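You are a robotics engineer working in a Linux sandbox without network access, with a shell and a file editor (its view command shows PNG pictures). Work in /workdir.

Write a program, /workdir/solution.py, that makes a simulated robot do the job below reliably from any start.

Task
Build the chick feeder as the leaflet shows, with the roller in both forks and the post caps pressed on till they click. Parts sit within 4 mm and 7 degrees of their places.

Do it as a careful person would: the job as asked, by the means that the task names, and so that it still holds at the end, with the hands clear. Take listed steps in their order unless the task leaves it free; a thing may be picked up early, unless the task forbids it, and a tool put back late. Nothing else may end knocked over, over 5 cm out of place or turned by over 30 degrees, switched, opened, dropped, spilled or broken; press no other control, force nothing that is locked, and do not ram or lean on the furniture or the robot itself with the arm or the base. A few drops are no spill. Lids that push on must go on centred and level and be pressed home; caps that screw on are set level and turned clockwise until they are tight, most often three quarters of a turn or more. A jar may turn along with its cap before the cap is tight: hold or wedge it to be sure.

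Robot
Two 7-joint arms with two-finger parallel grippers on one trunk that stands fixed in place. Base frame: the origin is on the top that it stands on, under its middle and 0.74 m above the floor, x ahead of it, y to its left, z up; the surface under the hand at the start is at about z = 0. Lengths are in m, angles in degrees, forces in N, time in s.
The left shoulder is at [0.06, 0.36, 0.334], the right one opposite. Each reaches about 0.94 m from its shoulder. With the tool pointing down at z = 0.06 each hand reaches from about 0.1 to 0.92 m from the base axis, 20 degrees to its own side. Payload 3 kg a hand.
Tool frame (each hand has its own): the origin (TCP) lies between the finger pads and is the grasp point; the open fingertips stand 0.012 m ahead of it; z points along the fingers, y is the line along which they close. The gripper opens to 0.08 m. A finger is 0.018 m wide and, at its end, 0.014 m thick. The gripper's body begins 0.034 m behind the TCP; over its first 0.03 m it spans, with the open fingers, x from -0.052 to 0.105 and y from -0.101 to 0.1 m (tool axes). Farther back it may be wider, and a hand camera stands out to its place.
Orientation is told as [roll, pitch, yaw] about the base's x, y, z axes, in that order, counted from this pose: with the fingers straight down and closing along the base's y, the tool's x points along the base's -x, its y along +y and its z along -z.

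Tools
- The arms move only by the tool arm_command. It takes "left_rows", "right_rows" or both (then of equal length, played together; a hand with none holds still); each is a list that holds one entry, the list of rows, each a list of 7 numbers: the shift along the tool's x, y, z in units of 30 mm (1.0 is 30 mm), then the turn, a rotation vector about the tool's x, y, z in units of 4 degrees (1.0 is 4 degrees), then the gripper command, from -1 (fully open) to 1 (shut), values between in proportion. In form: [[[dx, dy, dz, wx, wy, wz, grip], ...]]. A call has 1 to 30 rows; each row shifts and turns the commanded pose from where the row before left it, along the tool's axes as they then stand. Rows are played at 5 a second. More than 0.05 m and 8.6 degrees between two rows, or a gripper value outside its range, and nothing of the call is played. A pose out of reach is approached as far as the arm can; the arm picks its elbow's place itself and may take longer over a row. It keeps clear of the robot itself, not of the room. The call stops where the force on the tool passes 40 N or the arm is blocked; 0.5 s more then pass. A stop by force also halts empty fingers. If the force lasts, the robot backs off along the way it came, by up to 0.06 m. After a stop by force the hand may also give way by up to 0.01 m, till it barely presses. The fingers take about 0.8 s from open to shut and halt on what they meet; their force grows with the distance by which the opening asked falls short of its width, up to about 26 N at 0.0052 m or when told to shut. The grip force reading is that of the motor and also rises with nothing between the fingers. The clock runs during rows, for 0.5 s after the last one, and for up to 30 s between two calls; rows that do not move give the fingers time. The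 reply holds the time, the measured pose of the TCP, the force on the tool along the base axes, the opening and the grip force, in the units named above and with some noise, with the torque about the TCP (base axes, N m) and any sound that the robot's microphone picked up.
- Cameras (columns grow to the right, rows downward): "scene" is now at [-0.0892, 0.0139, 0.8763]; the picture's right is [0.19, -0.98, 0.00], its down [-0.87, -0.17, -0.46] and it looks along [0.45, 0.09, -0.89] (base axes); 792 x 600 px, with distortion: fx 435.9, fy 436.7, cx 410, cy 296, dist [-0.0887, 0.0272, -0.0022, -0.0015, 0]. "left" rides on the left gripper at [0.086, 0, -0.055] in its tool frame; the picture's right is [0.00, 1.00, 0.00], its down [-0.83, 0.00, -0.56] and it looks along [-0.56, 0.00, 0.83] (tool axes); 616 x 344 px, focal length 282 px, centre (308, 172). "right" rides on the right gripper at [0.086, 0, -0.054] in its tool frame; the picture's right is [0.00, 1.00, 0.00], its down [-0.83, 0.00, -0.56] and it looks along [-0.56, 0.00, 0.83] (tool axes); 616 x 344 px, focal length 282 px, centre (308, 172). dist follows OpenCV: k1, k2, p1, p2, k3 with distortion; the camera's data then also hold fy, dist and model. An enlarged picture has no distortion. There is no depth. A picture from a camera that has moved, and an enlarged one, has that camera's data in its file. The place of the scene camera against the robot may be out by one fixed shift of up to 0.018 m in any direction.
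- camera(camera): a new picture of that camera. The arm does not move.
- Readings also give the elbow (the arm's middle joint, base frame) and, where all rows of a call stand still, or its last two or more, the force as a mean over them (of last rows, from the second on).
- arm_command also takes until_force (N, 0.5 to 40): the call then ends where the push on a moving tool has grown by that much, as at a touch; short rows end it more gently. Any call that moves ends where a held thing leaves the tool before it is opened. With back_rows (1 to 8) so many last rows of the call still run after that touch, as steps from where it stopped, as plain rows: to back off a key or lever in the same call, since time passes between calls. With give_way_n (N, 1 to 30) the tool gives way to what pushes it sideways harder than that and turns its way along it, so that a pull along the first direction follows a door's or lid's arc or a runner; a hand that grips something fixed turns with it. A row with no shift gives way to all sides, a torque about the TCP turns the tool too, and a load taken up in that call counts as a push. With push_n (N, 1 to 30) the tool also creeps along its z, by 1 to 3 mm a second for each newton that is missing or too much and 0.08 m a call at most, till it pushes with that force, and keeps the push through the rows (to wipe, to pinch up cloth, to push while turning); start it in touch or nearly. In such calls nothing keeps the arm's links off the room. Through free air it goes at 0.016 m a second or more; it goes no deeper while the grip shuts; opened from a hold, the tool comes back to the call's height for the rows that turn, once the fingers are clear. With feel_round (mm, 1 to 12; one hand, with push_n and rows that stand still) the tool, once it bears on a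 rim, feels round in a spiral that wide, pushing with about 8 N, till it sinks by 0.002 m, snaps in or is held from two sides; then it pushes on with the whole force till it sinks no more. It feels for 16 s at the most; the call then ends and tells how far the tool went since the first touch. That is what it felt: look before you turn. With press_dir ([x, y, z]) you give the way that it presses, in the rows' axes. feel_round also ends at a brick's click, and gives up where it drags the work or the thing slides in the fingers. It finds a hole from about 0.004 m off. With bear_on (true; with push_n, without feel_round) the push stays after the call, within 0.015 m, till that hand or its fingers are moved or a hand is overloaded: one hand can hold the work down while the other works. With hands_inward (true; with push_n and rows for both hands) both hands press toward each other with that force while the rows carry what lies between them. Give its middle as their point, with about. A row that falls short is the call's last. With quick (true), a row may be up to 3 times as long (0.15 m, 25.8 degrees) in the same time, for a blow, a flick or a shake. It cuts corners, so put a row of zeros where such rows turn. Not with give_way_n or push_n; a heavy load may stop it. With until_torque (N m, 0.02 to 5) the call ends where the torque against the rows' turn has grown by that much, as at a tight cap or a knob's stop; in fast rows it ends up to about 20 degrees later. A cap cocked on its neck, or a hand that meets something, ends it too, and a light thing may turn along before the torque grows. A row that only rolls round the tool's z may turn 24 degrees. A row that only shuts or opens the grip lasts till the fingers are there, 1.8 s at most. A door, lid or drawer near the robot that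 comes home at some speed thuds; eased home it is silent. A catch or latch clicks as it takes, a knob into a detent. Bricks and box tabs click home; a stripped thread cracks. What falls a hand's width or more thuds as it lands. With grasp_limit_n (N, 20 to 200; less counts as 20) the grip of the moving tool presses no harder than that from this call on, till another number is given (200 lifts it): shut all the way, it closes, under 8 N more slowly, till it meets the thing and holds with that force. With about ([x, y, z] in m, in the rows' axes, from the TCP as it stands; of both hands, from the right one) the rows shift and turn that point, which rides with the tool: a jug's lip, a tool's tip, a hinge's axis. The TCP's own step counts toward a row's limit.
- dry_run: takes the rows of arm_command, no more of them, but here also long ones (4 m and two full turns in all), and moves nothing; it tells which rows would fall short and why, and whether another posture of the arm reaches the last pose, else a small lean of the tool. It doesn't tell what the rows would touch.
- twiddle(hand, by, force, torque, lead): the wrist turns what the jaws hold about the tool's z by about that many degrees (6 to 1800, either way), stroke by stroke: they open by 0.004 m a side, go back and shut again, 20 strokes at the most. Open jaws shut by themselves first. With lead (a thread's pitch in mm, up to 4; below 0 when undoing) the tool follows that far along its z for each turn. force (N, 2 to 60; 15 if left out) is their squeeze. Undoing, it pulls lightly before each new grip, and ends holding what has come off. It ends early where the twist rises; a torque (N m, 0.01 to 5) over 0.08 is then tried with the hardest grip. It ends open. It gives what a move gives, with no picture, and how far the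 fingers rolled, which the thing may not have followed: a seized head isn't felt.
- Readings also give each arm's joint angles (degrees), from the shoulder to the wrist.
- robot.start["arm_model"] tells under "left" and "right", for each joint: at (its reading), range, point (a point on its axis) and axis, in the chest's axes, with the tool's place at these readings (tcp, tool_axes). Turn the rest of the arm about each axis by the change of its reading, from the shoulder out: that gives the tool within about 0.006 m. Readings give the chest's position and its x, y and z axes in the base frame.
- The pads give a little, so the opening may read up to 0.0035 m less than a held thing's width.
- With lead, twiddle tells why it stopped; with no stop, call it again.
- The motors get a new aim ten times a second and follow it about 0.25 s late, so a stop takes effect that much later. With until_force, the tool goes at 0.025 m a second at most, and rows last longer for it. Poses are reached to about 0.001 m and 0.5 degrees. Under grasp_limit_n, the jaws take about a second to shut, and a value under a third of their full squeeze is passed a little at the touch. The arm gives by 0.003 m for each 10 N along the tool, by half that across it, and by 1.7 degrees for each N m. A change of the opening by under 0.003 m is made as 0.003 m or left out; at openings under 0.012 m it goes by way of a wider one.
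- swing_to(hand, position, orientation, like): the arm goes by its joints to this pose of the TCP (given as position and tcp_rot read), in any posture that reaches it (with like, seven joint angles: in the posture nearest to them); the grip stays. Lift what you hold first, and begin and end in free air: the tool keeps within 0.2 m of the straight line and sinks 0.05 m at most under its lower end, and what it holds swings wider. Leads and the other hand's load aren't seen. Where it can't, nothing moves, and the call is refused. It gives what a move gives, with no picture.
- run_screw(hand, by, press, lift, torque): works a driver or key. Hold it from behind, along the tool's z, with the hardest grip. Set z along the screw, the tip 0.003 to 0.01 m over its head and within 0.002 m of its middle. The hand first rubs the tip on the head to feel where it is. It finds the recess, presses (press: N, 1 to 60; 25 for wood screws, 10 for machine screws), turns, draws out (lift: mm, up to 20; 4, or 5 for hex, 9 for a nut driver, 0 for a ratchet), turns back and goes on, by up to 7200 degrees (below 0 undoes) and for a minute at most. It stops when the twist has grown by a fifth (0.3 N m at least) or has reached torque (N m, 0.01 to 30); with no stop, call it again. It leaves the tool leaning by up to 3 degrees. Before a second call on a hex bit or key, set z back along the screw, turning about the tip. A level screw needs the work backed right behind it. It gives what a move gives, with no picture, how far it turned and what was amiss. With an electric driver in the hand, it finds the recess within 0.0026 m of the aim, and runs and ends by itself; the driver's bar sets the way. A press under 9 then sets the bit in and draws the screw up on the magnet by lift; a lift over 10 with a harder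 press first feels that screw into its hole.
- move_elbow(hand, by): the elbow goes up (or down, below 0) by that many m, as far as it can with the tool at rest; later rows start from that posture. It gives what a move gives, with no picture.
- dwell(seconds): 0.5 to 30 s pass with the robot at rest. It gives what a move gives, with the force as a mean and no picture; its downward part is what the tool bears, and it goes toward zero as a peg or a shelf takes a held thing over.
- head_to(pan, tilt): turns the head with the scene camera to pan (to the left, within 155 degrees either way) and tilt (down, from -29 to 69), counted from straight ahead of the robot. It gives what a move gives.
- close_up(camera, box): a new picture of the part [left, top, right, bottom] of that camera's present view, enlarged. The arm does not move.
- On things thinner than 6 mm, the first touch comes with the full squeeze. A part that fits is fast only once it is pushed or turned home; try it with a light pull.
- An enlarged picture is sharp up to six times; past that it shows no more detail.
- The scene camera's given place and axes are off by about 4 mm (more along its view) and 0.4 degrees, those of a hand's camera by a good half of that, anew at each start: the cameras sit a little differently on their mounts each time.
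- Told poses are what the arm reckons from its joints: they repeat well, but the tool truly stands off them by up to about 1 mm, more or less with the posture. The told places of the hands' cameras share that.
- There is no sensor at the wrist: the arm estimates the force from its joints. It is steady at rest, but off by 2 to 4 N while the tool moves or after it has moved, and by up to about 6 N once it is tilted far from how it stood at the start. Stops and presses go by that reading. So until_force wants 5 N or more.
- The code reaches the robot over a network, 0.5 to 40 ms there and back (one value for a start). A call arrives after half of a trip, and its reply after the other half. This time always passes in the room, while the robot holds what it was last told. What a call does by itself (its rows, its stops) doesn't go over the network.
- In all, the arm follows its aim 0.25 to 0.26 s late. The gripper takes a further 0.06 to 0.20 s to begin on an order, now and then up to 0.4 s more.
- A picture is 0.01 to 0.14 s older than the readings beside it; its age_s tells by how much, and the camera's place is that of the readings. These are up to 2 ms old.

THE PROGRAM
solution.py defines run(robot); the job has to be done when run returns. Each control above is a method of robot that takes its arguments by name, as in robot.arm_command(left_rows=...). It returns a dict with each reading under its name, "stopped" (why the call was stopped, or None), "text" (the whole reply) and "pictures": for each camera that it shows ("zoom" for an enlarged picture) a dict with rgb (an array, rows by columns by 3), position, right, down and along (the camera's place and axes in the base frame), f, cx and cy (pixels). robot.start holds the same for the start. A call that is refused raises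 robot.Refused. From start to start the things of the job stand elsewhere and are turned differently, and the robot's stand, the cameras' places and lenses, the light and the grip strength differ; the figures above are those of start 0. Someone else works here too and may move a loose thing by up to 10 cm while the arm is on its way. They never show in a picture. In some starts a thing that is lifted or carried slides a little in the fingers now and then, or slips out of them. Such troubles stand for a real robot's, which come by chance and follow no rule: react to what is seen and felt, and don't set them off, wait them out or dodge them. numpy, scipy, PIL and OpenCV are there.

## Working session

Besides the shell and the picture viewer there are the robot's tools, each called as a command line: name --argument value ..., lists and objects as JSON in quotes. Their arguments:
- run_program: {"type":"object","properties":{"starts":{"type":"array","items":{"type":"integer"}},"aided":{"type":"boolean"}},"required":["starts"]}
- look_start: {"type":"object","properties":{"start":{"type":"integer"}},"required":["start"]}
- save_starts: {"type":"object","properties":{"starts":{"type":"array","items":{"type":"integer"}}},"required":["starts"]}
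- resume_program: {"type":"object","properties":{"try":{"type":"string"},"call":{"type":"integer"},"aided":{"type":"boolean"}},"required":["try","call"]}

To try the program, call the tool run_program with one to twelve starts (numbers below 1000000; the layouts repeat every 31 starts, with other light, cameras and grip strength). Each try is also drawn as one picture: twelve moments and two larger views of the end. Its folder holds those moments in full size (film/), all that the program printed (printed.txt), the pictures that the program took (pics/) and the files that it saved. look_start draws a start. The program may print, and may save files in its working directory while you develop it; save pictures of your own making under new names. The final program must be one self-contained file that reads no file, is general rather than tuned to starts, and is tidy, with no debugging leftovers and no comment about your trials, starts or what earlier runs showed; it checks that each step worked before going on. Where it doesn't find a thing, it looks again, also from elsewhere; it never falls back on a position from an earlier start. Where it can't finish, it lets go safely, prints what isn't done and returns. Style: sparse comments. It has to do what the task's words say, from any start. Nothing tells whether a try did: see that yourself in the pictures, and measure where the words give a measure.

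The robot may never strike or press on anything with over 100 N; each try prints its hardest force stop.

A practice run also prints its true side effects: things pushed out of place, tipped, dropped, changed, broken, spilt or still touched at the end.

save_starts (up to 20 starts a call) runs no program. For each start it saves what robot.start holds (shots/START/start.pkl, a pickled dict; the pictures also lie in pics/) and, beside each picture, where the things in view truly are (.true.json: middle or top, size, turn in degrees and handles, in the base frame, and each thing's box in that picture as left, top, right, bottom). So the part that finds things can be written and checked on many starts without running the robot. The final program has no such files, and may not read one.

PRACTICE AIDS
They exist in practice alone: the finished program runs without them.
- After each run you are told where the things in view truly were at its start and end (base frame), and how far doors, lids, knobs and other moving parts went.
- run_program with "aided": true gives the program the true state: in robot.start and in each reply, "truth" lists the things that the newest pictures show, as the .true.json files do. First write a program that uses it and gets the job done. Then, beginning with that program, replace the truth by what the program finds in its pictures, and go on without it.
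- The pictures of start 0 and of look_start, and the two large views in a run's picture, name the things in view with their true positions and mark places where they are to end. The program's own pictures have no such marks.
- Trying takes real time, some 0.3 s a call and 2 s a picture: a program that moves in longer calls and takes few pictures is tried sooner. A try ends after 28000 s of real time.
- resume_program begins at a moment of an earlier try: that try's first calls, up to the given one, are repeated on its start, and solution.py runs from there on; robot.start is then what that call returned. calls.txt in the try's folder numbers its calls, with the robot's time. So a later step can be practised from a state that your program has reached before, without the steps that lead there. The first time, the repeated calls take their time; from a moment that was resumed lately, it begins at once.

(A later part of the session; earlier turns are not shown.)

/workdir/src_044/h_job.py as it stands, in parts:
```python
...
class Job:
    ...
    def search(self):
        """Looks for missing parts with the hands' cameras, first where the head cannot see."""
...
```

```bash
cd /workdir && awk '/PICK divider/{n++} n>=1' runs/044_start121/log.txt | cut -c1-235 | head -64
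```

```text
#60 t=90 PICK divider left cost 0.4 tool [0.0 0.0 52.0][0.0 -0.0 -90.0] part [278.7 -149.4 4.0][0.0 0.0 90.1]
  sight pic 25 0.75 0.77 [0.62 -0.78 -0.01][-0.03 0.01 -0.20] err[-0.7 -0.1 -0.0] tilt 0
  sight pic 26 0.69 0.71 [0.69 -0.09 -0.78][0.07 -0.04 0.06] err[0.0 -0.3 -0.8] tilt 0
  sight pic 27 0.72 0.74 [0.17 0.09 -0.31][-0.07 0.04 -0.14] err[0.2 -0.1 -1.1] tilt 0
  #72 t=104 arm_c l {'until_force': 7} [281.1 -150.3 55.3] F [0.3, 1.9, 0.0] w 0.0228  
  sight pic 28 0.74 0.76 [0.04 -0.01 -0.08][-0.01 -0.08 0.05] err[0.2 -0.1 -1.2] tilt 0
  held [4.6] hold vs nominal [-0.12 -0.03 0.37][0.04 -0.17 0.14]
  measure pic 29 sup [0.76 0.00] [76 76 76] dhold [0.20 -0.12 0.25][-0.11 -0.10 0.02] vs seat [0.85 -0.43 78.34][-0.01 -0.35 -0.09] dbase [-0.10 -1.07 -0.15] err[0.3 -0.4 -0.8] tilt 0
  #81 t=115 arm_c l {'until_force': 8} [385.0 66.6 126.8] F [1.0, 0.1, 0.8] w 0.0046  
  measure pic 31 sup [0.78 0.00] [78 78 78] dhold [0.11 0.28 0.11][0.09 -0.07 0.01] vs seat [0.47 0.32 41.02][-0.03 0.08 -0.13] dbase [-0.06 0.49 -0.13] err[0.1 -0.2 -1.2] tilt 0
  #85 t=118 arm_c l {'until_force': 6} [385.4 66.7 116.9] F [0.8, -0.2, -0.2] w 0.0046  
  lower ->31.1 (entry 37) False
  enter 0 True -5.9
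  #86 t=125 arm_c l {'until_force': 10} [385.2 66.0 85.2] F [0.6, 2.8, 0.9] w 0.0046 stopped in row 29 (left hand): the force on the tool changed by as much as was asked; the commanded  
  lower ->-0.6 (entry 37) True
  measure pic 33 sup [0.81 0.00] [81 81 81] dhold [0.10 -0.05 0.13][-0.00 -0.05 0.01] vs seat [0.80 -0.35 -0.41][-0.02 0.04 -0.09] dbase [0.12 -0.08 0.04] err[0.4 0.1 -0.7] tilt 0
  BUILT divider 0.52 [-0.48 -0.14 -0.39][0.34 -0.14 -0.70] err[-0.0 0.1 -0.7] tilt 0
#91 t=127 PICK divider left cost 0.4 tool [0.0 0.0 52.0][0.0 -0.0 -90.0] part [278.4 -199.3 4.0][0.0 0.0 89.7]
  sight pic 36 0.88 0.88 [1.10 -0.77 -0.05][-0.01 0.05 0.26] err[-0.5 -0.0 -0.0] tilt 0
  sight pic 37 0.67 0.78 [0.37 -0.04 -0.55][0.01 -0.05 0.08] err[-0.1 -0.1 -0.6] tilt 0
  sight pic 38 0.77 0.77 [-0.15 -0.14 0.16][0.04 -0.04 0.02] err[-0.3 -0.2 -0.4] tilt 0
  #100 t=136 arm_c l {'until_force': 7} [279.7 -200.0 55.0] F [-0.3, 2.6, 1.9] w 0.0224  
  sight pic 39 0.77 0.78 [0.11 0.10 -0.10][0.00 -0.01 -0.04] err[-0.2 -0.1 -0.5] tilt 0
  held [3.8] hold vs nominal [-0.11 -0.05 -0.37][0.05 -0.15 0.06]
  measure pic 40 sup [0.42 0.00] [42 42 42] dhold [-0.01 0.33 -0.03][0.10 -0.01 -0.16] vs seat [-0.18 0.52 78.03][0.18 -0.03 -0.45] dbase [-0.17 -0.06 0.02] err[0.3 -0.3 11.8] tilt 0
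  #109 t=146 arm_c l {'until_force': 8} [384.7 113.7 126.2] F [0.1, 2.7, -0.7] w 0.0038  
  measure pic 42 sup [0.61 0.00] [61 61 61] dhold [0.05 -0.01 0.17][-0.13 -0.00 0.27] vs seat [-0.07 -0.29 40.79][-0.36 0.07 0.34] dbase [0.08 0.23 0.07] err[-0.5 0.4 11.7] tilt 0
  #116 t=152 arm_c l {'until_force': 6} [384.6 113.9 116.0] F [1.1, 2.2, 1.5] w 0.0038  
  lower ->30.6 (entry 37) False
  enter 0 True -6.4
  #117 t=156 arm_c l {'until_force': 10} [384.8 114.3 97.0] F [0.9, 1.3, 2.6] w 0.0038 stopped in row 20 (left hand): the force on the tool changed by as much as was asked; the commanded  
  lower ->11.6 (entry 37) True
  !! Trouble the divider cannot be made out in the fingers
  #124 t=166 arm_c l {'until_force': 6} [280.1 -200.3 70.6] F [-0.7, 2.6, 1.5] w 0.0038 stopped in row 15 (left hand): the force on the tool changed by as much as was asked; the commanded  
  !! Blocked the divider met something on its way down
  #132 t=182 arm_c l {'until_force': 6} [150.6 -120.6 66.4] F [0.9, -1.2, 1.6] w 0.0038 stopped in row 15 (left hand): the force on the tool changed by as much as was asked; the commanded  
  !! Blocked the divider met something on its way down
  #140 t=198 arm_c l {'until_force': 6} [279.9 -200.4 70.9] F [0.7, 2.2, 1.3] w 0.0038 stopped in row 14 (left hand): the force on the tool changed by as much as was asked; the commanded  
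  !! Blocked the divider met something on its way down
  #148 t=213 arm_c l {'until_force': 6} [150.7 -120.3 66.5] F [0.6, 1.1, 0.7] w 0.0038 stopped in row 14 (left hand): the force on the tool changed by as much as was asked; the commanded  
  !! Blocked the divider met something on its way down
  #156 t=229 arm_c l {'until_force': 6} [280.2 -200.6 70.7] F [1.4, 2.5, 0.8] w 0.0038 stopped in row 15 (left hand): the force on the tool changed by as much as was asked; the commanded  
  !! Blocked the divider met something on its way down
  #164 t=246 arm_c l {'until_force': 6} [150.7 -120.4 66.2] F [0.3, 1.6, 1.8] w 0.0038 stopped in row 15 (left hand): the force on the tool changed by as much as was asked; the commanded  
  !! Blocked the divider met something on its way down
  #172 t=262 arm_c l {'until_force': 6} [279.7 -201.0 70.7] F [1.9, 0.3, 1.6] w 0.0038 stopped in row 15 (left hand): the force on the tool changed by as much as was asked; the commanded  
  !! Blocked the divider met something on its way down
  #178 t=273 swing l {} [151.9 -122.1 146.1] F [1.5, 0.4, 0.2] w 0.0 stopped (left hand): the held thing left the tool; the commanded pose is now the measured one ['heard: thud', 'posture off 10: [3.7, 32.9, 73.5, 135.7, -46.9, 45.1, -
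  !! Dropped the divider slipped out of the fingers
  RETRIEVE divider pic 53 [279.8 -200.1 3.5][-0.0 -0.0 90.0] None
  #189 REFUSED swing_to {'hand': 'left', 'position': [0.07345686790719728, -0.0941529718045608, 0.25019169005426534], 'orientation': [-3.744591489371065, 2.795365832362073, 10.142604722851408], 'like': [63.287835833998656, -12.23398936
  !! Refusal the left arm cannot swing there: it found no way there; nothing moved
  #191 REFUSED swing_to {'hand': 'left', 'position': [0.07345686790719728, -0.0941529718045608, 0.25019169005426534], 'orientation': [-3.744591489371065, 2.795365832362073, 10.142604722851408], 'like': [63.287835833998656, -12.23398936
  !! Refusal the left arm cannot swing there: it found no way there; nothing moved
  #193 REFUSED swing_to {'hand': 'left', 'position': [0.07345686790719728, -0.0941529718045608, 0.25019169005426534], 'orientation': [-3.744591489371065, 2.795365832362073, 10.142604722851408], 'like': [63.287835833998656, -12.23398936
  !! Refusal the left arm cannot swing there: it found no way there; nothing moved
  tumbled 2 0.96 [99.0 -102.6 2.0][-99.5 -89.1 -97.8] err[0.7 -0.2 -1.1] tilt 90
  tumbled 3 0.93 [98.4 -102.3 2.2][34.4 -88.0 127.4] err[-0.1 -0.4 0.1] tilt 90
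  tumbled 4 0.93 [98.4 -102.3 2.2][34.4 -88.0 127.4] err[-0.1 -0.4 0.1] tilt 90
  fallen divider pic 55 views 4 0.74 [0.79 0.76 0.72 0.70] [153.8 -120.3 2.1][-21.9 89.7 140.0] err[0.2 -0.3 -0.7] tilt 90 cpu 1.6
  REVIEWED t=308 pic 56 [('post', '[375 480 3]'), ('post', '[375 405 3]'), ('roller', '[341 337 15]'), ('cap', '[166 -258 0]'), ('cap', '[275 -272 0]'), ('divider', '[154 -120 2]')] missing []
  relay 5.1 cpu 12.4
#203 t=308 PICK divider left cost 5.1 tool [-11.2 0.0 10.0][0.0 -90.0 0.0] part [153.8 -120.3 2.5][-161.9 90.0 0.0]
  sight pic 56 0.67 0.69 [0.17 -0.32 -0.32][0.02 0.07 -0.03] err[0.4 -0.6 -0.8] tilt 90
```

```bash
cd /workdir && awk '/PICK divider/{n++} n>=1' runs/044_start132/log.txt | grep -v "tumbled\|sight pic\|REVIEWED" | sed "s/\['stops so far.*N'\]//; s/; the commanded.*//" | cut -c1-200 | head -100
```

```text
#134 t=198 PICK divider left cost 0.4 tool [0.0 0.0 52.0][0.0 -0.0 -90.0] part [279.0 -149.9 4.0][0.0 0.0 90.0]
  #147 t=213 arm_c l {'until_force': 7} [280.7 -151.5 55.7] F [-3.2, -1.0, -0.8] w 0.0231  
  #152 t=218 arm_c l {} [278.8 -151.2 140.4] F [-1.5, 0.6, -0.2] w 0.0 stopped in row 3 (left hand): the held thing left the tool
  !! Dropped the divider slipped out of the fingers
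  RETRIEVE divider pic 68 [280.0 -151.3 3.3][-0.1 0.1 89.8] None
  fallen divider pic 70 views 4 0.55 [0.52 0.67 0.40 0.60] [280.6 -151.1 1.7][-0.9 -1.3 88.6] err[0.1 -0.8 -2.3] tilt 3 cpu 1.3
#171 t=242 PICK divider left cost 3.2 tool [0.0 0.0 53.9][0.0 15.0 -90.0] part [280.6 -151.1 1.7][-0.9 -1.3 88.6]
  #180 t=254 arm_c l {'until_force': 7} [279.4 -152.9 56.1] F [-3.5, 0.8, -0.9] w 0.0231  
  #187 t=260 arm_c l {} [279.9 -153.6 141.7] F [-1.7, -0.5, 0.0] w 0.0 stopped in row 3 (left hand): the held thing left the tool
  !! Dropped the divider slipped out of the fingers
  RETRIEVE divider pic 82 [279.8 -151.2 2.7][-0.1 -2.4 89.9] None
  fallen divider pic 84 views 4 0.64 [0.32 0.88 0.68 0.75] [169.8 -155.0 2.4][38.2 -89.5 32.0] err[-0.0 -1.3 -0.4] tilt 90 cpu 1.4
  relay None cpu 12.1
FETCH divider [169.8 -155.0 2.5][70.2 -90.0 0.0]
  rescue 5.5 [168.7 -182.1 2.5][-49.8 -90.0 0.0] cpu 7.5
#208 t=289 PICK divider left cost 5.5 tool [11.2 -15.0 29.0][-90.0 -0.0 -90.0] part [169.8 -155.0 2.5][70.2 -90.0 0.0]
  #216 t=321 arm_c l {'until_force': 7} [174.3 -187.9 13.3] F [-2.3, 0.0, -0.8] w 0.0757  
  held [57.0] hold vs nominal [-1.05 -0.03 -0.77][-0.12 -0.06 -0.19]
  #225 t=336 arm_c l {'until_force': 6} [139.6 -169.1 13.0] F [-0.3, 0.7, 0.3] w 0.057 stopped in row 22 (left hand): the force on the tool changed by as much as was asked
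  RETRIEVE divider pic 95 [168.9 -182.4 2.5][147.1 -89.7 163.0] None
  fallen divider pic 97 views 4 0.72 [0.71 0.82 0.65 0.70] [131.4 -136.7 1.5][10.9 87.7 -39.4] err[-0.1 1.0 -0.4] tilt 90 cpu 1.5
  fetched True [168.9 -182.4 2.5][147.1 -89.7 163.0]
  relay 4.6 cpu 15.0
#242 t=365 PICK divider left cost 4.6 tool [-11.2 -0.0 10.0][0.0 -90.0 0.0] part [131.4 -136.6 2.5][50.3 90.0 0.0]
  #255 t=400 arm_c l {'until_force': 7} [137.5 -145.0 14.1] F [-2.5, -0.5, -0.3] w 0.068  
  #260 t=403 arm_c l {} [138.0 -144.5 12.8] F [-2.8, 0.3, -0.4] w 0.0609 stopped in row 1 (left hand): the force on the tool passed its limit at 40 N (the readings are from  
  !! Trouble the divider was not gripped well
  #261 t=404 arm_c l {} [137.8 -145.6 12.8] F [-3.7, 0.0, -0.5] w 0.0728  
  #262 t=408 arm_c l {} [138.5 -143.8 101.6] F [-1.6, -0.6, -1.2] w 0.0728  
  #263 t=409 swing l {} [173.1 -108.6 136.7] F [-1.9, -0.4, -1.0] w 0.0728  
  #264 t=410 swing l {} [465.0 54.2 365.8] F [-1.4, -0.4, -0.8] w 0.0728  
  #265 t=413 swing l {} [450.7 359.3 599.9] F [-1.8, 0.1, -0.3] w 0.0728  
  RETRIEVE divider pic 108 [131.0 -138.1 2.1][165.7 89.9 115.6] None
  #273 t=421 swing r {} [98.4 -126.6 240.0] F [-1.4, 1.4, -0.4] w 0.0704  
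  #275 t=428 swing r {} [259.9 -201.9 226.6] F [-0.7, 0.5, 0.1] w 0.0704  
  #277 t=434 swing r {} [178.6 -87.1 236.9] F [-0.3, 0.5, 0.0] w 0.0704  
  fallen divider pic 110 views 4 0.71 [0.72 0.79 0.62 0.71] [132.2 -136.7 2.1][12.7 88.6 -37.3] err[-0.1 0.2 -0.2] tilt 90 cpu 1.8
  relay 6.3 cpu 14.8
#278 t=434 PICK divider left cost 6.3 tool [-11.2 0.0 10.0][0.0 -90.0 0.0] part [132.2 -136.7 2.5][49.9 90.0 0.0]
  #279 t=455 swing r {} [394.9 -179.5 420.8] F [-0.5, 1.2, 0.6] w 0.0704  
  #280 t=457 swing r {} [449.8 -359.8 599.9] F [0.1, 0.3, 0.0] w 0.0704  
  #281 t=459 arm_c l {} [450.5 359.5 600.0] F [-0.6, 0.3, -1.1] w 0.068  
  #282 t=461 swing l {} [465.6 51.1 363.2] F [0.1, 1.2, -0.1] w 0.068  
  #283 t=462 swing l {} [173.1 -109.5 133.1] F [-0.6, 0.0, 0.8] w 0.068  
  #284 t=463 swing l {} [138.3 -144.2 98.8] F [-1.5, -0.1, 2.4] w 0.068  
  #286 t=464 arm_c l {} [138.5 -145.0 49.6] F [-2.6, -0.7, 1.4] w 0.068  
  #288 t=465 arm_c l {} [138.1 -144.7 48.6] F [-1.2, 0.1, 0.5] w 0.068  
  #289 t=468 arm_c l {'until_force': 7} [138.1 -145.0 13.5] F [-1.5, -1.0, 0.1] w 0.068  
  #291 t=468 arm_c l {} [138.4 -145.1 12.8] F [-1.4, -1.2, 0.8] w 0.0678  
  #292 t=469 arm_c l {} [138.3 -145.3 12.8] F [-1.5, -0.7, 2.4] w 0.0678  
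  #293 t=470 arm_c l {} [138.2 -145.6 12.8] F [-2.4, -1.0, 4.7] w 0.0678  
  #294 t=471 arm_c l {} [137.2 -145.7 13.0] F [-3.7, -0.2, 0.3] w 0.0625 stopped in row 1 (left hand): the force on the tool passed its limit at 40 N (the readings are from  
  !! Trouble the divider was not gripped well
  #295 t=472 arm_c l {} [137.9 -145.6 12.8] F [-1.9, -0.2, -0.5] w 0.0748  
  #296 t=475 arm_c l {} [138.0 -145.3 101.1] F [-2.8, 0.3, 0.1] w 0.0748  
  #297 t=476 swing l {} [172.4 -110.3 135.1] F [-4.3, -0.1, 1.2] w 0.0748  
  #298 t=478 swing l {} [467.1 54.1 363.6] F [-1.1, 0.9, -1.3] w 0.0748  
  #299 t=479 swing l {} [450.0 360.1 600.2] F [-1.0, -0.8, -0.6] w 0.0748  
  RETRIEVE divider pic 121 [131.8 -137.8 2.0][-167.3 89.9 142.7] None
  #307 t=488 swing r {} [99.1 -126.9 239.5] F [-1.5, 0.5, 0.1] w 0.0704  
  #309 t=495 swing r {} [259.3 -203.1 225.6] F [-0.7, 0.6, 0.5] w 0.0704  
  #311 t=502 swing r {} [156.2 -81.1 243.2] F [-1.4, -0.2, 1.0] w 0.0704  
  fallen divider pic 123 views 4 0.73 [0.73 0.77 0.62 0.79] [131.7 -137.4 2.2][-0.0 88.2 -50.8] err[-1.0 0.1 0.1] tilt 90 cpu 1.4
  relay None cpu 14.0
FETCH divider [131.7 -137.4 2.5][50.8 90.0 0.0]
  rescue 4.7 [172.5 -141.7 2.5][140.8 90.0 0.0] cpu 10.4
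#312 t=502 PICK divider left cost 4.7 tool [-11.2 0.0 29.0][90.0 0.0 -90.0] part [131.7 -137.4 2.5][50.8 90.0 0.0]
  #313 t=531 swing r {} [373.2 -147.3 421.8] F [-1.1, 0.8, 1.4] w 0.0704  
  #314 t=534 swing r {} [449.6 -359.7 600.3] F [0.0, 1.1, -0.4] w 0.0704  
  #315 t=535 arm_c l {} [450.1 360.0 600.0] F [-1.0, -0.2, 0.2] w 0.0748  
  #316 t=537 swing l {} [481.5 26.1 353.8] F [-1.9, 1.8, 0.3] w 0.0748  
  #317 t=538 swing l {} [150.3 -160.0 99.2] F [-1.2, 0.0, -0.8] w 0.0748  
  #319 t=540 arm_c l {} [149.6 -160.2 49.6] F [-1.1, 1.4, 0.4] w 0.0748  
  #321 t=542 arm_c l {'until_force': 7} [149.5 -160.3 14.2] F [-1.1, 0.5, 3.1] w 0.0748  
  #323 t=543 arm_c l {} [149.8 -162.3 13.2] F [-1.2, 0.0, 1.7] w 0.0748  
  #324 t=543 arm_c l {} [149.7 -162.4 13.1] F [-2.2, 1.3, 2.5] w 0.0746  
  #325 t=545 arm_c l {} [149.9 -162.5 12.8] F [-1.8, -0.2, 3.5] w 0.0768  
  #326 t=546 arm_c l {} [150.0 -162.5 12.9] F [-2.9, 1.8, 5.4] w 0.057  
  #327 t=548 arm_c l {} [149.7 -162.2 40.6] F [-2.0, 1.1, -0.1] w 0.057  
  #328 t=549 arm_c l {} [149.9 -161.8 95.1] F [-1.8, -0.7, -0.9] w 0.057  
  held [57.0] hold vs nominal [0.20 -0.02 -0.34][0.12 -0.17 0.14]
  #329 t=551 swing l {} [149.5 -160.4 53.9] F [-1.4, 0.5, 0.3] w 0.057  
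  #330 t=556 arm_c l {'until_force': 6} [150.1 -160.7 13.0] F [-4.2, 1.5, 1.3] w 0.057 stopped in row 22 (left hand): the force on the tool changed by as much as was asked
  #331 t=558 arm_c l {} [150.1 -160.7 13.0] F [-4.0, 1.6, 0.9] w 0.0708  
  #332 t=559 arm_c l {} [150.1 -159.4 72.7] F [-3.2, 1.3, -0.5] w 0.0708  
  #333 t=561 swing l {} [494.6 31.2 340.1] F [-2.5, -1.7, 0.5] w 0.0708  
  #334 t=564 swing l {} [449.8 360.2 600.2] F [-0.6, 0.2, -0.3] w 0.0708  
  RETRIEVE divider pic 134 [172.7 -142.5 2.5][-126.1 89.8 93.0] None
  #342 t=572 swing r {} [99.4 -126.7 240.0] F [-0.3, -0.1, 0.2] w 0.0704  
  #344 t=578 swing r {} [259.1 -203.1 226.7] F [-0.5, -0.2, 0.5] w 0.0704  
  #346 t=585 swing r {} [156.1 -80.4 244.2] F [-0.7, 1.1, 0.7] w 0.0704  
  fallen divider pic 136 views 4 0.75 [0.79 0.80 0.72 0.68] [128.2 -178.0 3.1][78.6 -87.4 140.6] err[-0.4 0.3 0.3] tilt 90 cpu 1.4
  fetched True [172.7 -142.5 2.5][-126.1 89.8 93.0]
  relay 6.4 cpu 13.9
#347 t=585 PICK divider left cost 6.4 tool [11.2 -0.0 20.0][180.0 -90.0 0.0] part [128.2 -178.0 2.5][-140.8 -90.0 0.0]
  #348 t=604 swing r {} [371.5 -144.6 421.2] F [-0.6, 0.5, 1.5] w 0.0704  
  #349 t=607 swing r {} [450.1 -360.1 599.9] F [-0.6, 0.8, 0.7] w 0.0704  
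  #350 t=608 arm_c l {} [449.8 360.1 600.4] F [-0.3, -0.5, -1.3] w 0.068  
  #351 t=610 swing l {} [432.5 -30.7 332.5] F [-0.9, 1.0, 0.6] w 0.068  ['stops so far: 2, the hardest at 40 N', 'posture off 10: [52.4, 1.0, -10.7, 116.9, 16.1, 67.2, 48.7] vs [ 62.   1. -21. 117.  1
  #352 t=613 swing l {} [143.7 -165.7 99.0] F [-3.0, 1.1, 2.2] w 0.068  
```

```bash
cd /workdir && awk '/^#347/{n++} n>=1' runs/044_start132/log.txt | grep -v "tumbled\|REVIEWED\|swing" | sed "s/\['stops so far.*N'\]//; s/; the commanded.*//" | cut -c1-180 | head -64
```

```text
#347 t=585 PICK divider left cost 6.4 tool [11.2 -0.0 20.0][180.0 -90.0 0.0] part [128.2 -178.0 2.5][-140.8 -90.0 0.0]
  #350 t=608 arm_c l {} [449.8 360.1 600.4] F [-0.3, -0.5, -1.3] w 0.068  
  sight pic 137 0.49 0.59 [0.57 -0.63 -0.06][-0.05 0.06 0.14] err[0.2 -0.3 -0.6] tilt 90
  #354 t=614 arm_c l {} [144.1 -166.1 47.9] F [-1.9, 0.3, -1.8] w 0.068  
  sight pic 138 0.44 0.45 [0.13 -0.10 0.09][0.04 -0.01 -0.12] err[0.3 -0.4 -0.5] tilt 90
  #356 t=615 arm_c l {} [144.3 -166.2 49.1] F [-2.2, -0.1, -0.4] w 0.068  
  #357 t=617 arm_c l {'until_force': 7} [143.9 -166.0 14.7] F [-1.2, 0.9, -0.5] w 0.068  
  sight pic 139 0.68 0.75 [-1.37 -1.24 -0.47][-0.17 0.16 0.01] err[-1.0 -1.7 -1.1] tilt 90
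  #359 t=618 arm_c l {} [143.5 -167.1 12.6] F [-1.5, 0.4, 3.2] w 0.0678  
  #360 t=619 arm_c l {} [143.7 -167.3 12.6] F [-1.9, 3.5, 5.8] w 0.0678  
  #361 t=620 arm_c l {} [143.7 -167.4 12.7] F [1.9, 2.1, 9.1] w 0.0675  
  #362 t=620 arm_c l {} [142.1 -167.5 12.6] F [-1.9, 1.4, 0.4] w 0.0568 stopped in row 1 (left hand): the force on the tool passed its limit at 40 N (the readings are from  
  !! Trouble the divider was not gripped well
  #363 t=621 arm_c l {} [142.1 -167.6 12.6] F [-2.0, 1.4, 0.4] w 0.0686  
  #364 t=625 arm_c l {} [143.2 -165.5 101.5] F [-3.1, 1.4, -0.4] w 0.0686  
  RETRIEVE divider pic 147 [127.5 -180.0 2.1][-180.0 -89.7 39.2] None
  fallen divider pic 149 views 4 0.72 [0.78 0.72 0.67 0.68] [128.1 -177.6 2.9][76.6 -87.3 142.4] err[-0.4 0.7 0.2] tilt 90 cpu 1.3
  relay None cpu 12.6
FETCH divider [128.1 -177.6 2.5][-140.9 -90.0 0.0]
  rescue 3.9 [168.3 -182.5 2.5][-50.9 -90.0 0.0] cpu 8.6
#380 t=652 PICK divider left cost 3.9 tool [11.2 -15.0 29.0][-90.0 -0.0 -90.0] part [128.1 -177.6 2.5][-140.9 -90.0 0.0]
  #383 t=682 arm_c l {} [450.4 359.9 600.1] F [-0.6, -1.3, 0.8] w 0.0757  
  sight pic 150 0.51 0.69 [-0.16 -0.20 -0.24][-0.08 -0.06 -0.21] err[-0.5 0.4 -0.7] tilt 90
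  #388 t=690 arm_c l {} [141.0 -148.3 48.4] F [-1.8, 1.4, 0.1] w 0.0757  
  sight pic 151 0.76 0.69 [-0.31 -1.08 -0.29][0.26 0.39 0.07] err[-0.8 -0.6 -1.1] tilt 90
  #390 t=691 arm_c l {} [140.7 -148.9 48.1] F [-1.2, 1.2, 0.5] w 0.0757  
  #391 t=693 arm_c l {'until_force': 7} [140.8 -148.6 13.3] F [-2.4, -0.2, -0.3] w 0.0757  
  sight pic 152 0.69 0.80 [0.15 -0.39 0.76][0.01 -0.14 0.05] err[-0.7 -1.0 -0.3] tilt 90
  #393 t=694 arm_c l {} [140.6 -149.6 13.1] F [-2.9, 0.1, -0.3] w 0.0757  
  #394 t=696 arm_c l {} [141.0 -149.6 13.1] F [-2.3, 0.0, -0.4] w 0.057  
  #395 t=697 arm_c l {} [140.8 -150.1 43.1] F [-2.6, 0.9, -1.4] w 0.057  
  #396 t=698 arm_c l {} [140.6 -149.8 98.0] F [-2.9, 0.7, -1.7] w 0.057  
  held [57.0] hold vs nominal [-0.18 -0.06 -0.78][0.07 -0.26 -0.20]
  #398 t=706 arm_c l {'until_force': 6} [138.8 -169.4 13.2] F [-1.2, -0.1, 0.1] w 0.057 stopped in row 22 (left hand): the force on the tool changed by as much as was asked
  #399 t=707 arm_c l {} [138.8 -169.4 13.1] F [-1.0, -0.1, -0.3] w 0.0708  
  #400 t=709 arm_c l {} [139.2 -169.0 73.0] F [-1.2, -1.0, -0.6] w 0.0708  
  RETRIEVE divider pic 160 [168.5 -182.8 2.5][-120.6 -89.9 69.4] None
  fallen divider pic 162 views 4 0.72 [0.72 0.80 0.63 0.72] [132.3 -136.1 2.3][4.8 88.2 -46.4] err[-0.5 0.3 0.2] tilt 90 cpu 1.4
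  fetched True [168.5 -182.8 2.5][-120.6 -89.9 69.4]
  relay 4.6 cpu 13.0
#415 t=733 PICK divider left cost 4.6 tool [-11.2 0.0 10.0][-0.0 -90.0 0.0] part [132.3 -136.1 2.5][51.2 90.0 0.0]
  #418 t=756 arm_c l {} [450.1 359.8 599.9] F [-2.4, -1.7, -0.8] w 0.068  
  sight pic 163 0.53 0.71 [-0.18 -0.50 0.28][-0.27 -0.10 0.15] err[-0.6 -0.1 -0.1] tilt 90
  #423 t=761 arm_c l {} [138.1 -144.6 48.4] F [-1.7, 1.0, 0.8] w 0.068  
  sight pic 164 0.54 0.69 [-0.04 -0.09 -0.20][0.01 0.04 -0.02] err[-0.7 -0.2 -0.3] tilt 90
  #425 t=763 arm_c l {'until_force': 7} [138.6 -144.9 14.0] F [-3.4, 0.1, 0.9] w 0.068  
  sight pic 165 0.66 0.72 [-0.42 -0.31 -0.25][0.31 0.16 -0.03] err[-1.1 -0.5 -0.7] tilt 90
  #427 t=764 arm_c l {} [137.5 -145.0 12.8] F [-2.6, 0.6, 1.2] w 0.0678  
  #428 t=765 arm_c l {} [137.5 -144.7 12.7] F [-0.8, 1.1, 3.4] w 0.0488  
  #429 t=767 arm_c l {} [138.1 -144.7 42.3] F [-1.6, -2.8, -0.8] w 0.0488  
  #430 t=768 arm_c l {} [137.6 -144.5 96.5] F [-1.2, -0.7, 0.0] w 0.0488  
  held [48.8] hold vs nominal [-0.32 -0.02 -0.85][0.14 0.20 0.07]
#430 t=768 OVER divider right cost 0.1 tool [0.0 0.0 52.0][0.0 -0.0 90.0] part [131.7 -137.0 2.3][-155.2 89.9 153.7]
  #432 t=774 arm_c r {} [450.4 -359.8 600.0] F [-2.0, 0.5, 1.3] w 0.0229  
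  sight pic 166 0.76 0.76 [-0.85 0.28 0.02][-0.29 -0.31 -0.18] err[-0.3 0.7 0.2] tilt 57
  #435 t=777 arm_c r {} [513.1 -146.5 366.8] F [-0.8, 1.5, -1.9] w 0.0229  
  sight pic 167 0.59 0.70 [0.16 -2.28 1.73][-0.13 0.22 0.29] err[0.0 -1.6 2.0] tilt 57
  #437 t=778 arm_c r {} [491.3 -98.4 402.6] F [-0.9, 0.4, -2.5] w 0.0229  
  #438 t=779 arm_c r {} [494.7 -73.3 386.5] F [-0.9, 1.1, -1.8] w 0.0229  
  sight pic 168 0.66 0.70 [0.33 0.11 0.11][0.20 -0.23 -0.42] err[0.1 -2.5 2.0] tilt 57
  #440 t=780 arm_c r {} [494.2 -74.7 386.2] F [-1.3, 0.5, -2.8] w 0.0229  
  #441 t=781 arm_c r {} [494.4 -73.7 386.3] F [0.0, 0.1, -2.3] w 0.0229  
  #442 t=783 arm_c r {'until_force': 7} [498.0 -44.5 367.8] F [0.6, 0.9, -2.1] w 0.0229  
  sight pic 169 0.67 0.70 [-0.02 -0.02 0.01][0.04 -0.04 0.03] err[0.1 -2.6 2.0] tilt 57
```

```bash
cd /workdir && cat > dev/t68.py <<'E'
import re,glob,numpy as np,collections
sup=collections.defaultdict(list)
for f in sorted(glob.glob('/workdir/runs/0{27,29,32,33,34,38,44}*/log.txt'.replace('{27,29,32,33,34,38,44}','[234][0-9]'))):
    run=f.split('/')[-2]
    if run[:3] not in ('027','029','032','033','034','038','044'): continue
    ev=[]; name=None; first=False; n=0
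    for l in open(f):
        m=re.search(r'PICK (\w+)',l)
        if m: name=m[1]; first=True; n+=1
        if 'Dropped' in l: ev.append('%d:%s OUT'%(n,name))
        m=re.search(r'measure pic \d+ sup \[(.*?)\] \[(.*?)\] dhold \[(.*?)\]\[(.*?)\].*?(err\[(.*?)\])?( tilt \d+)?$',l.strip())
        if m:
            d=np.array(m[3].split(),float); a=np.array(m[4].split(),float); s=max(map(float,m[2].split()))
            e=re.search(r'err\[(.*?)\]',l); e=np.array(e[1].split(),float) if e else np.zeros(3)
            if len(m[1].split())==2: sup[name].append((s,np.linalg.norm(e)))
            if np.linalg.norm(d)>3.5 or np.linalg.norm(a)>5 or (first and np.linalg.norm(e)>3.5): ev.append('%d:%s d%.0f a%.0f e%.0f s%.0f'%(n,name,np.linalg.norm(d),np.linalg.norm(a),np.linalg.norm(e),s))
            first=False
    if ev: print(run,' | '.join(ev[:7]))
for k,v in sup.items():
    v=np.array(v); print(k,len(v),np.percentile(v[v[:,1]<3,0],[0,1,5,50]),'bad',np.sort(v[v[:,1]>=3,0])[:14])
E
python3 dev/t68.py | cut -c1-220
```

```text
027_start14 11:post d9 a1 e1 s73
027_start3 10:hoop d8 a5 e1 s75 | 11:post d8 a1 e0 s68 | 13:roller OUT | 15:cap d12 a0 e3 s78 | 18:cap d4 a2 e3 s76
027_start4 2:trough d6 a4 e1 s77 | 16:cap d10 a2 e1 s88
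027_start5 5:divider d5 a3 e10 s36 | 8:hoop d8 a5 e6 s66
027_start6 5:divider d5 a1 e3 s63
027_start7 9:post OUT
027_start8 2:trough d12 a0 e1 s84 | 10:post d20 a0 e1 s63 | 15:cap d7 a0 e1 s77
027_start9 11:post d18 a0 e1 s73
029_start12 4:hoop d5 a3 e2 s70 | 11:roller d7 a3 e9 s58 | 11:roller d7 a3 e2 s77
029_start13 4:divider d7 a1 e5 s58 | 4:divider d7 a2 e2 s58 | 4:divider d7 a2 e4 s61 | 4:divider d7 a2 e2 s63 | 4:divider d6 a2 e4 s58 | 4:divider d6 a2 e2 s63 | 12:roller d4 a22 e2 s83
029_start15 7:hoop d2 a1 e4 s61
029_start16 2:divider d4 a2 e2 s76 | 13:cap d6 a1 e1 s74
029_start19 7:hoop d5 a3 e3 s59
029_start20 11:hoop d8 a5 e5 s62 | 17:cap d6 a1 e2 s89
029_start21 8:hoop d4 a2 e2 s75
032_start22 13:roller d4 a0 e1 s61
032_start25 5:hoop d6 a1 e2 s75 | 8:hoop d4 a3 e2 s74 | 10:post OUT
032_start27 7:hoop d5 a3 e2 s75
032_start29 12:roller d3 a4 e6 s73 | 12:roller d5 a4 e1 s75
033_start62 14:cap d5 a0 e1 s82
033_start64 8:hoop d4 a3 e2 s59 | 12:cap d6 a2 e2 s83
033_start65 2:divider d9 a2 e3 s82 | 2:divider d6 a7 e3 s74 | 2:divider d4 a1 e2 s58 | 3:divider d15 a24 e9 s56 | 3:divider d10 a8 e11 s59 | 3:divider d8 a15 e2 s56 | 3:divider d23 a28 e8 s61
033_start66 9:hoop d4 a3 e4 s69
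033_start81 13:cap d10 a10 e3 s81
033_start82 10:post OUT
034_start67 5:hoop d10 a6 e2 s68
034_start70 3:trough OUT | 16:cap d4 a1 e2 s83 | 17:cap d6 a4 e1 s85
034_start71 8:hoop d5 a3 e1 s75 | 9:hoop d4 a2 e2 s69
034_start72 7:hoop d5 a3 e2 s76
034_start75 8:hoop d4 a2 e2 s73 | 10:post OUT | 13:roller d5 a23 e2 s87 | 14:cap d5 a0 e1 s83
034_start76 9:hoop d6 a4 e4 s65 | 14:roller d5 a1 e5 s75 | 14:roller d6 a2 e7 s72
034_start78 1:trough OUT
034_start82 7:hoop d1 a1 e4 s67
038_start100 13:cap OUT
038_start101 5:hoop OUT | 9:hoop d4 a3 e1 s62
038_start102 4:trough d4 a4 e0 s77 | 17:cap d2 a3 e4 s84
038_start106 12:roller d5 a23 e2 s86
038_start108 3:divider d0 a0 e8 s60 | 3:divider d6 a0 e1 s61 | 5:hoop d6 a3 e3 s68 | 11:roller d4 a1 e1 s59
038_start109 1:trough d9 a2 e1 s71 | 9:hoop d6 a4 e3 s57 | 10:post d13 a0 e2 s64
038_start110 7:hoop d4 a2 e2 s73 | 10:post OUT
044_start121 3:divider d0 a0 e12 s42 | 3:divider OUT
044_start122 13:cap d7 a1 e1 s69
044_start123 8:hoop d5 a3 e4 s70 | 14:cap d4 a0 e2 s77
044_start125 1:trough OUT | 5:hoop d7 a4 e1 s78
044_start126 5:hoop d5 a3 e1 s76
044_start127 12:cap d10 a0 e3 s78
044_start128 5:hoop d4 a3 e1 s71
044_start132 1:roller OUT | 4:divider OUT | 5:divider OUT | 12:divider d0 a0 e7 s56 | 12:divider d6 a1 e1 s61 | 14:hoop d5 a3 e1 s69 | 17:hoop d4 a1 e2 s72
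trough 224 [58.   62.   66.15 75.  ] bad []
divider 515 [42. 51. 57. 77.] bad [35. 36. 42. 43. 44. 46. 46. 47. 48. 49. 50. 51. 52. 52.]
hoop 1108 [56.   59.66 64.   71.  ] bad [59. 60. 61. 62. 62. 62. 63. 63. 63. 64. 64. 64. 64. 65.]
post 432 [57. 58. 61. 67.] bad [70.]
roller 214 [54.  58.  61.  74.5] bad [58. 64. 69. 71. 72. 73. 74. 75. 76. 76. 80. 81.]
cap 306 [60. 63. 71. 81.] bad [78. 81. 82. 82. 83. 83. 84. 85. 87. 87. 88. 89.]
```

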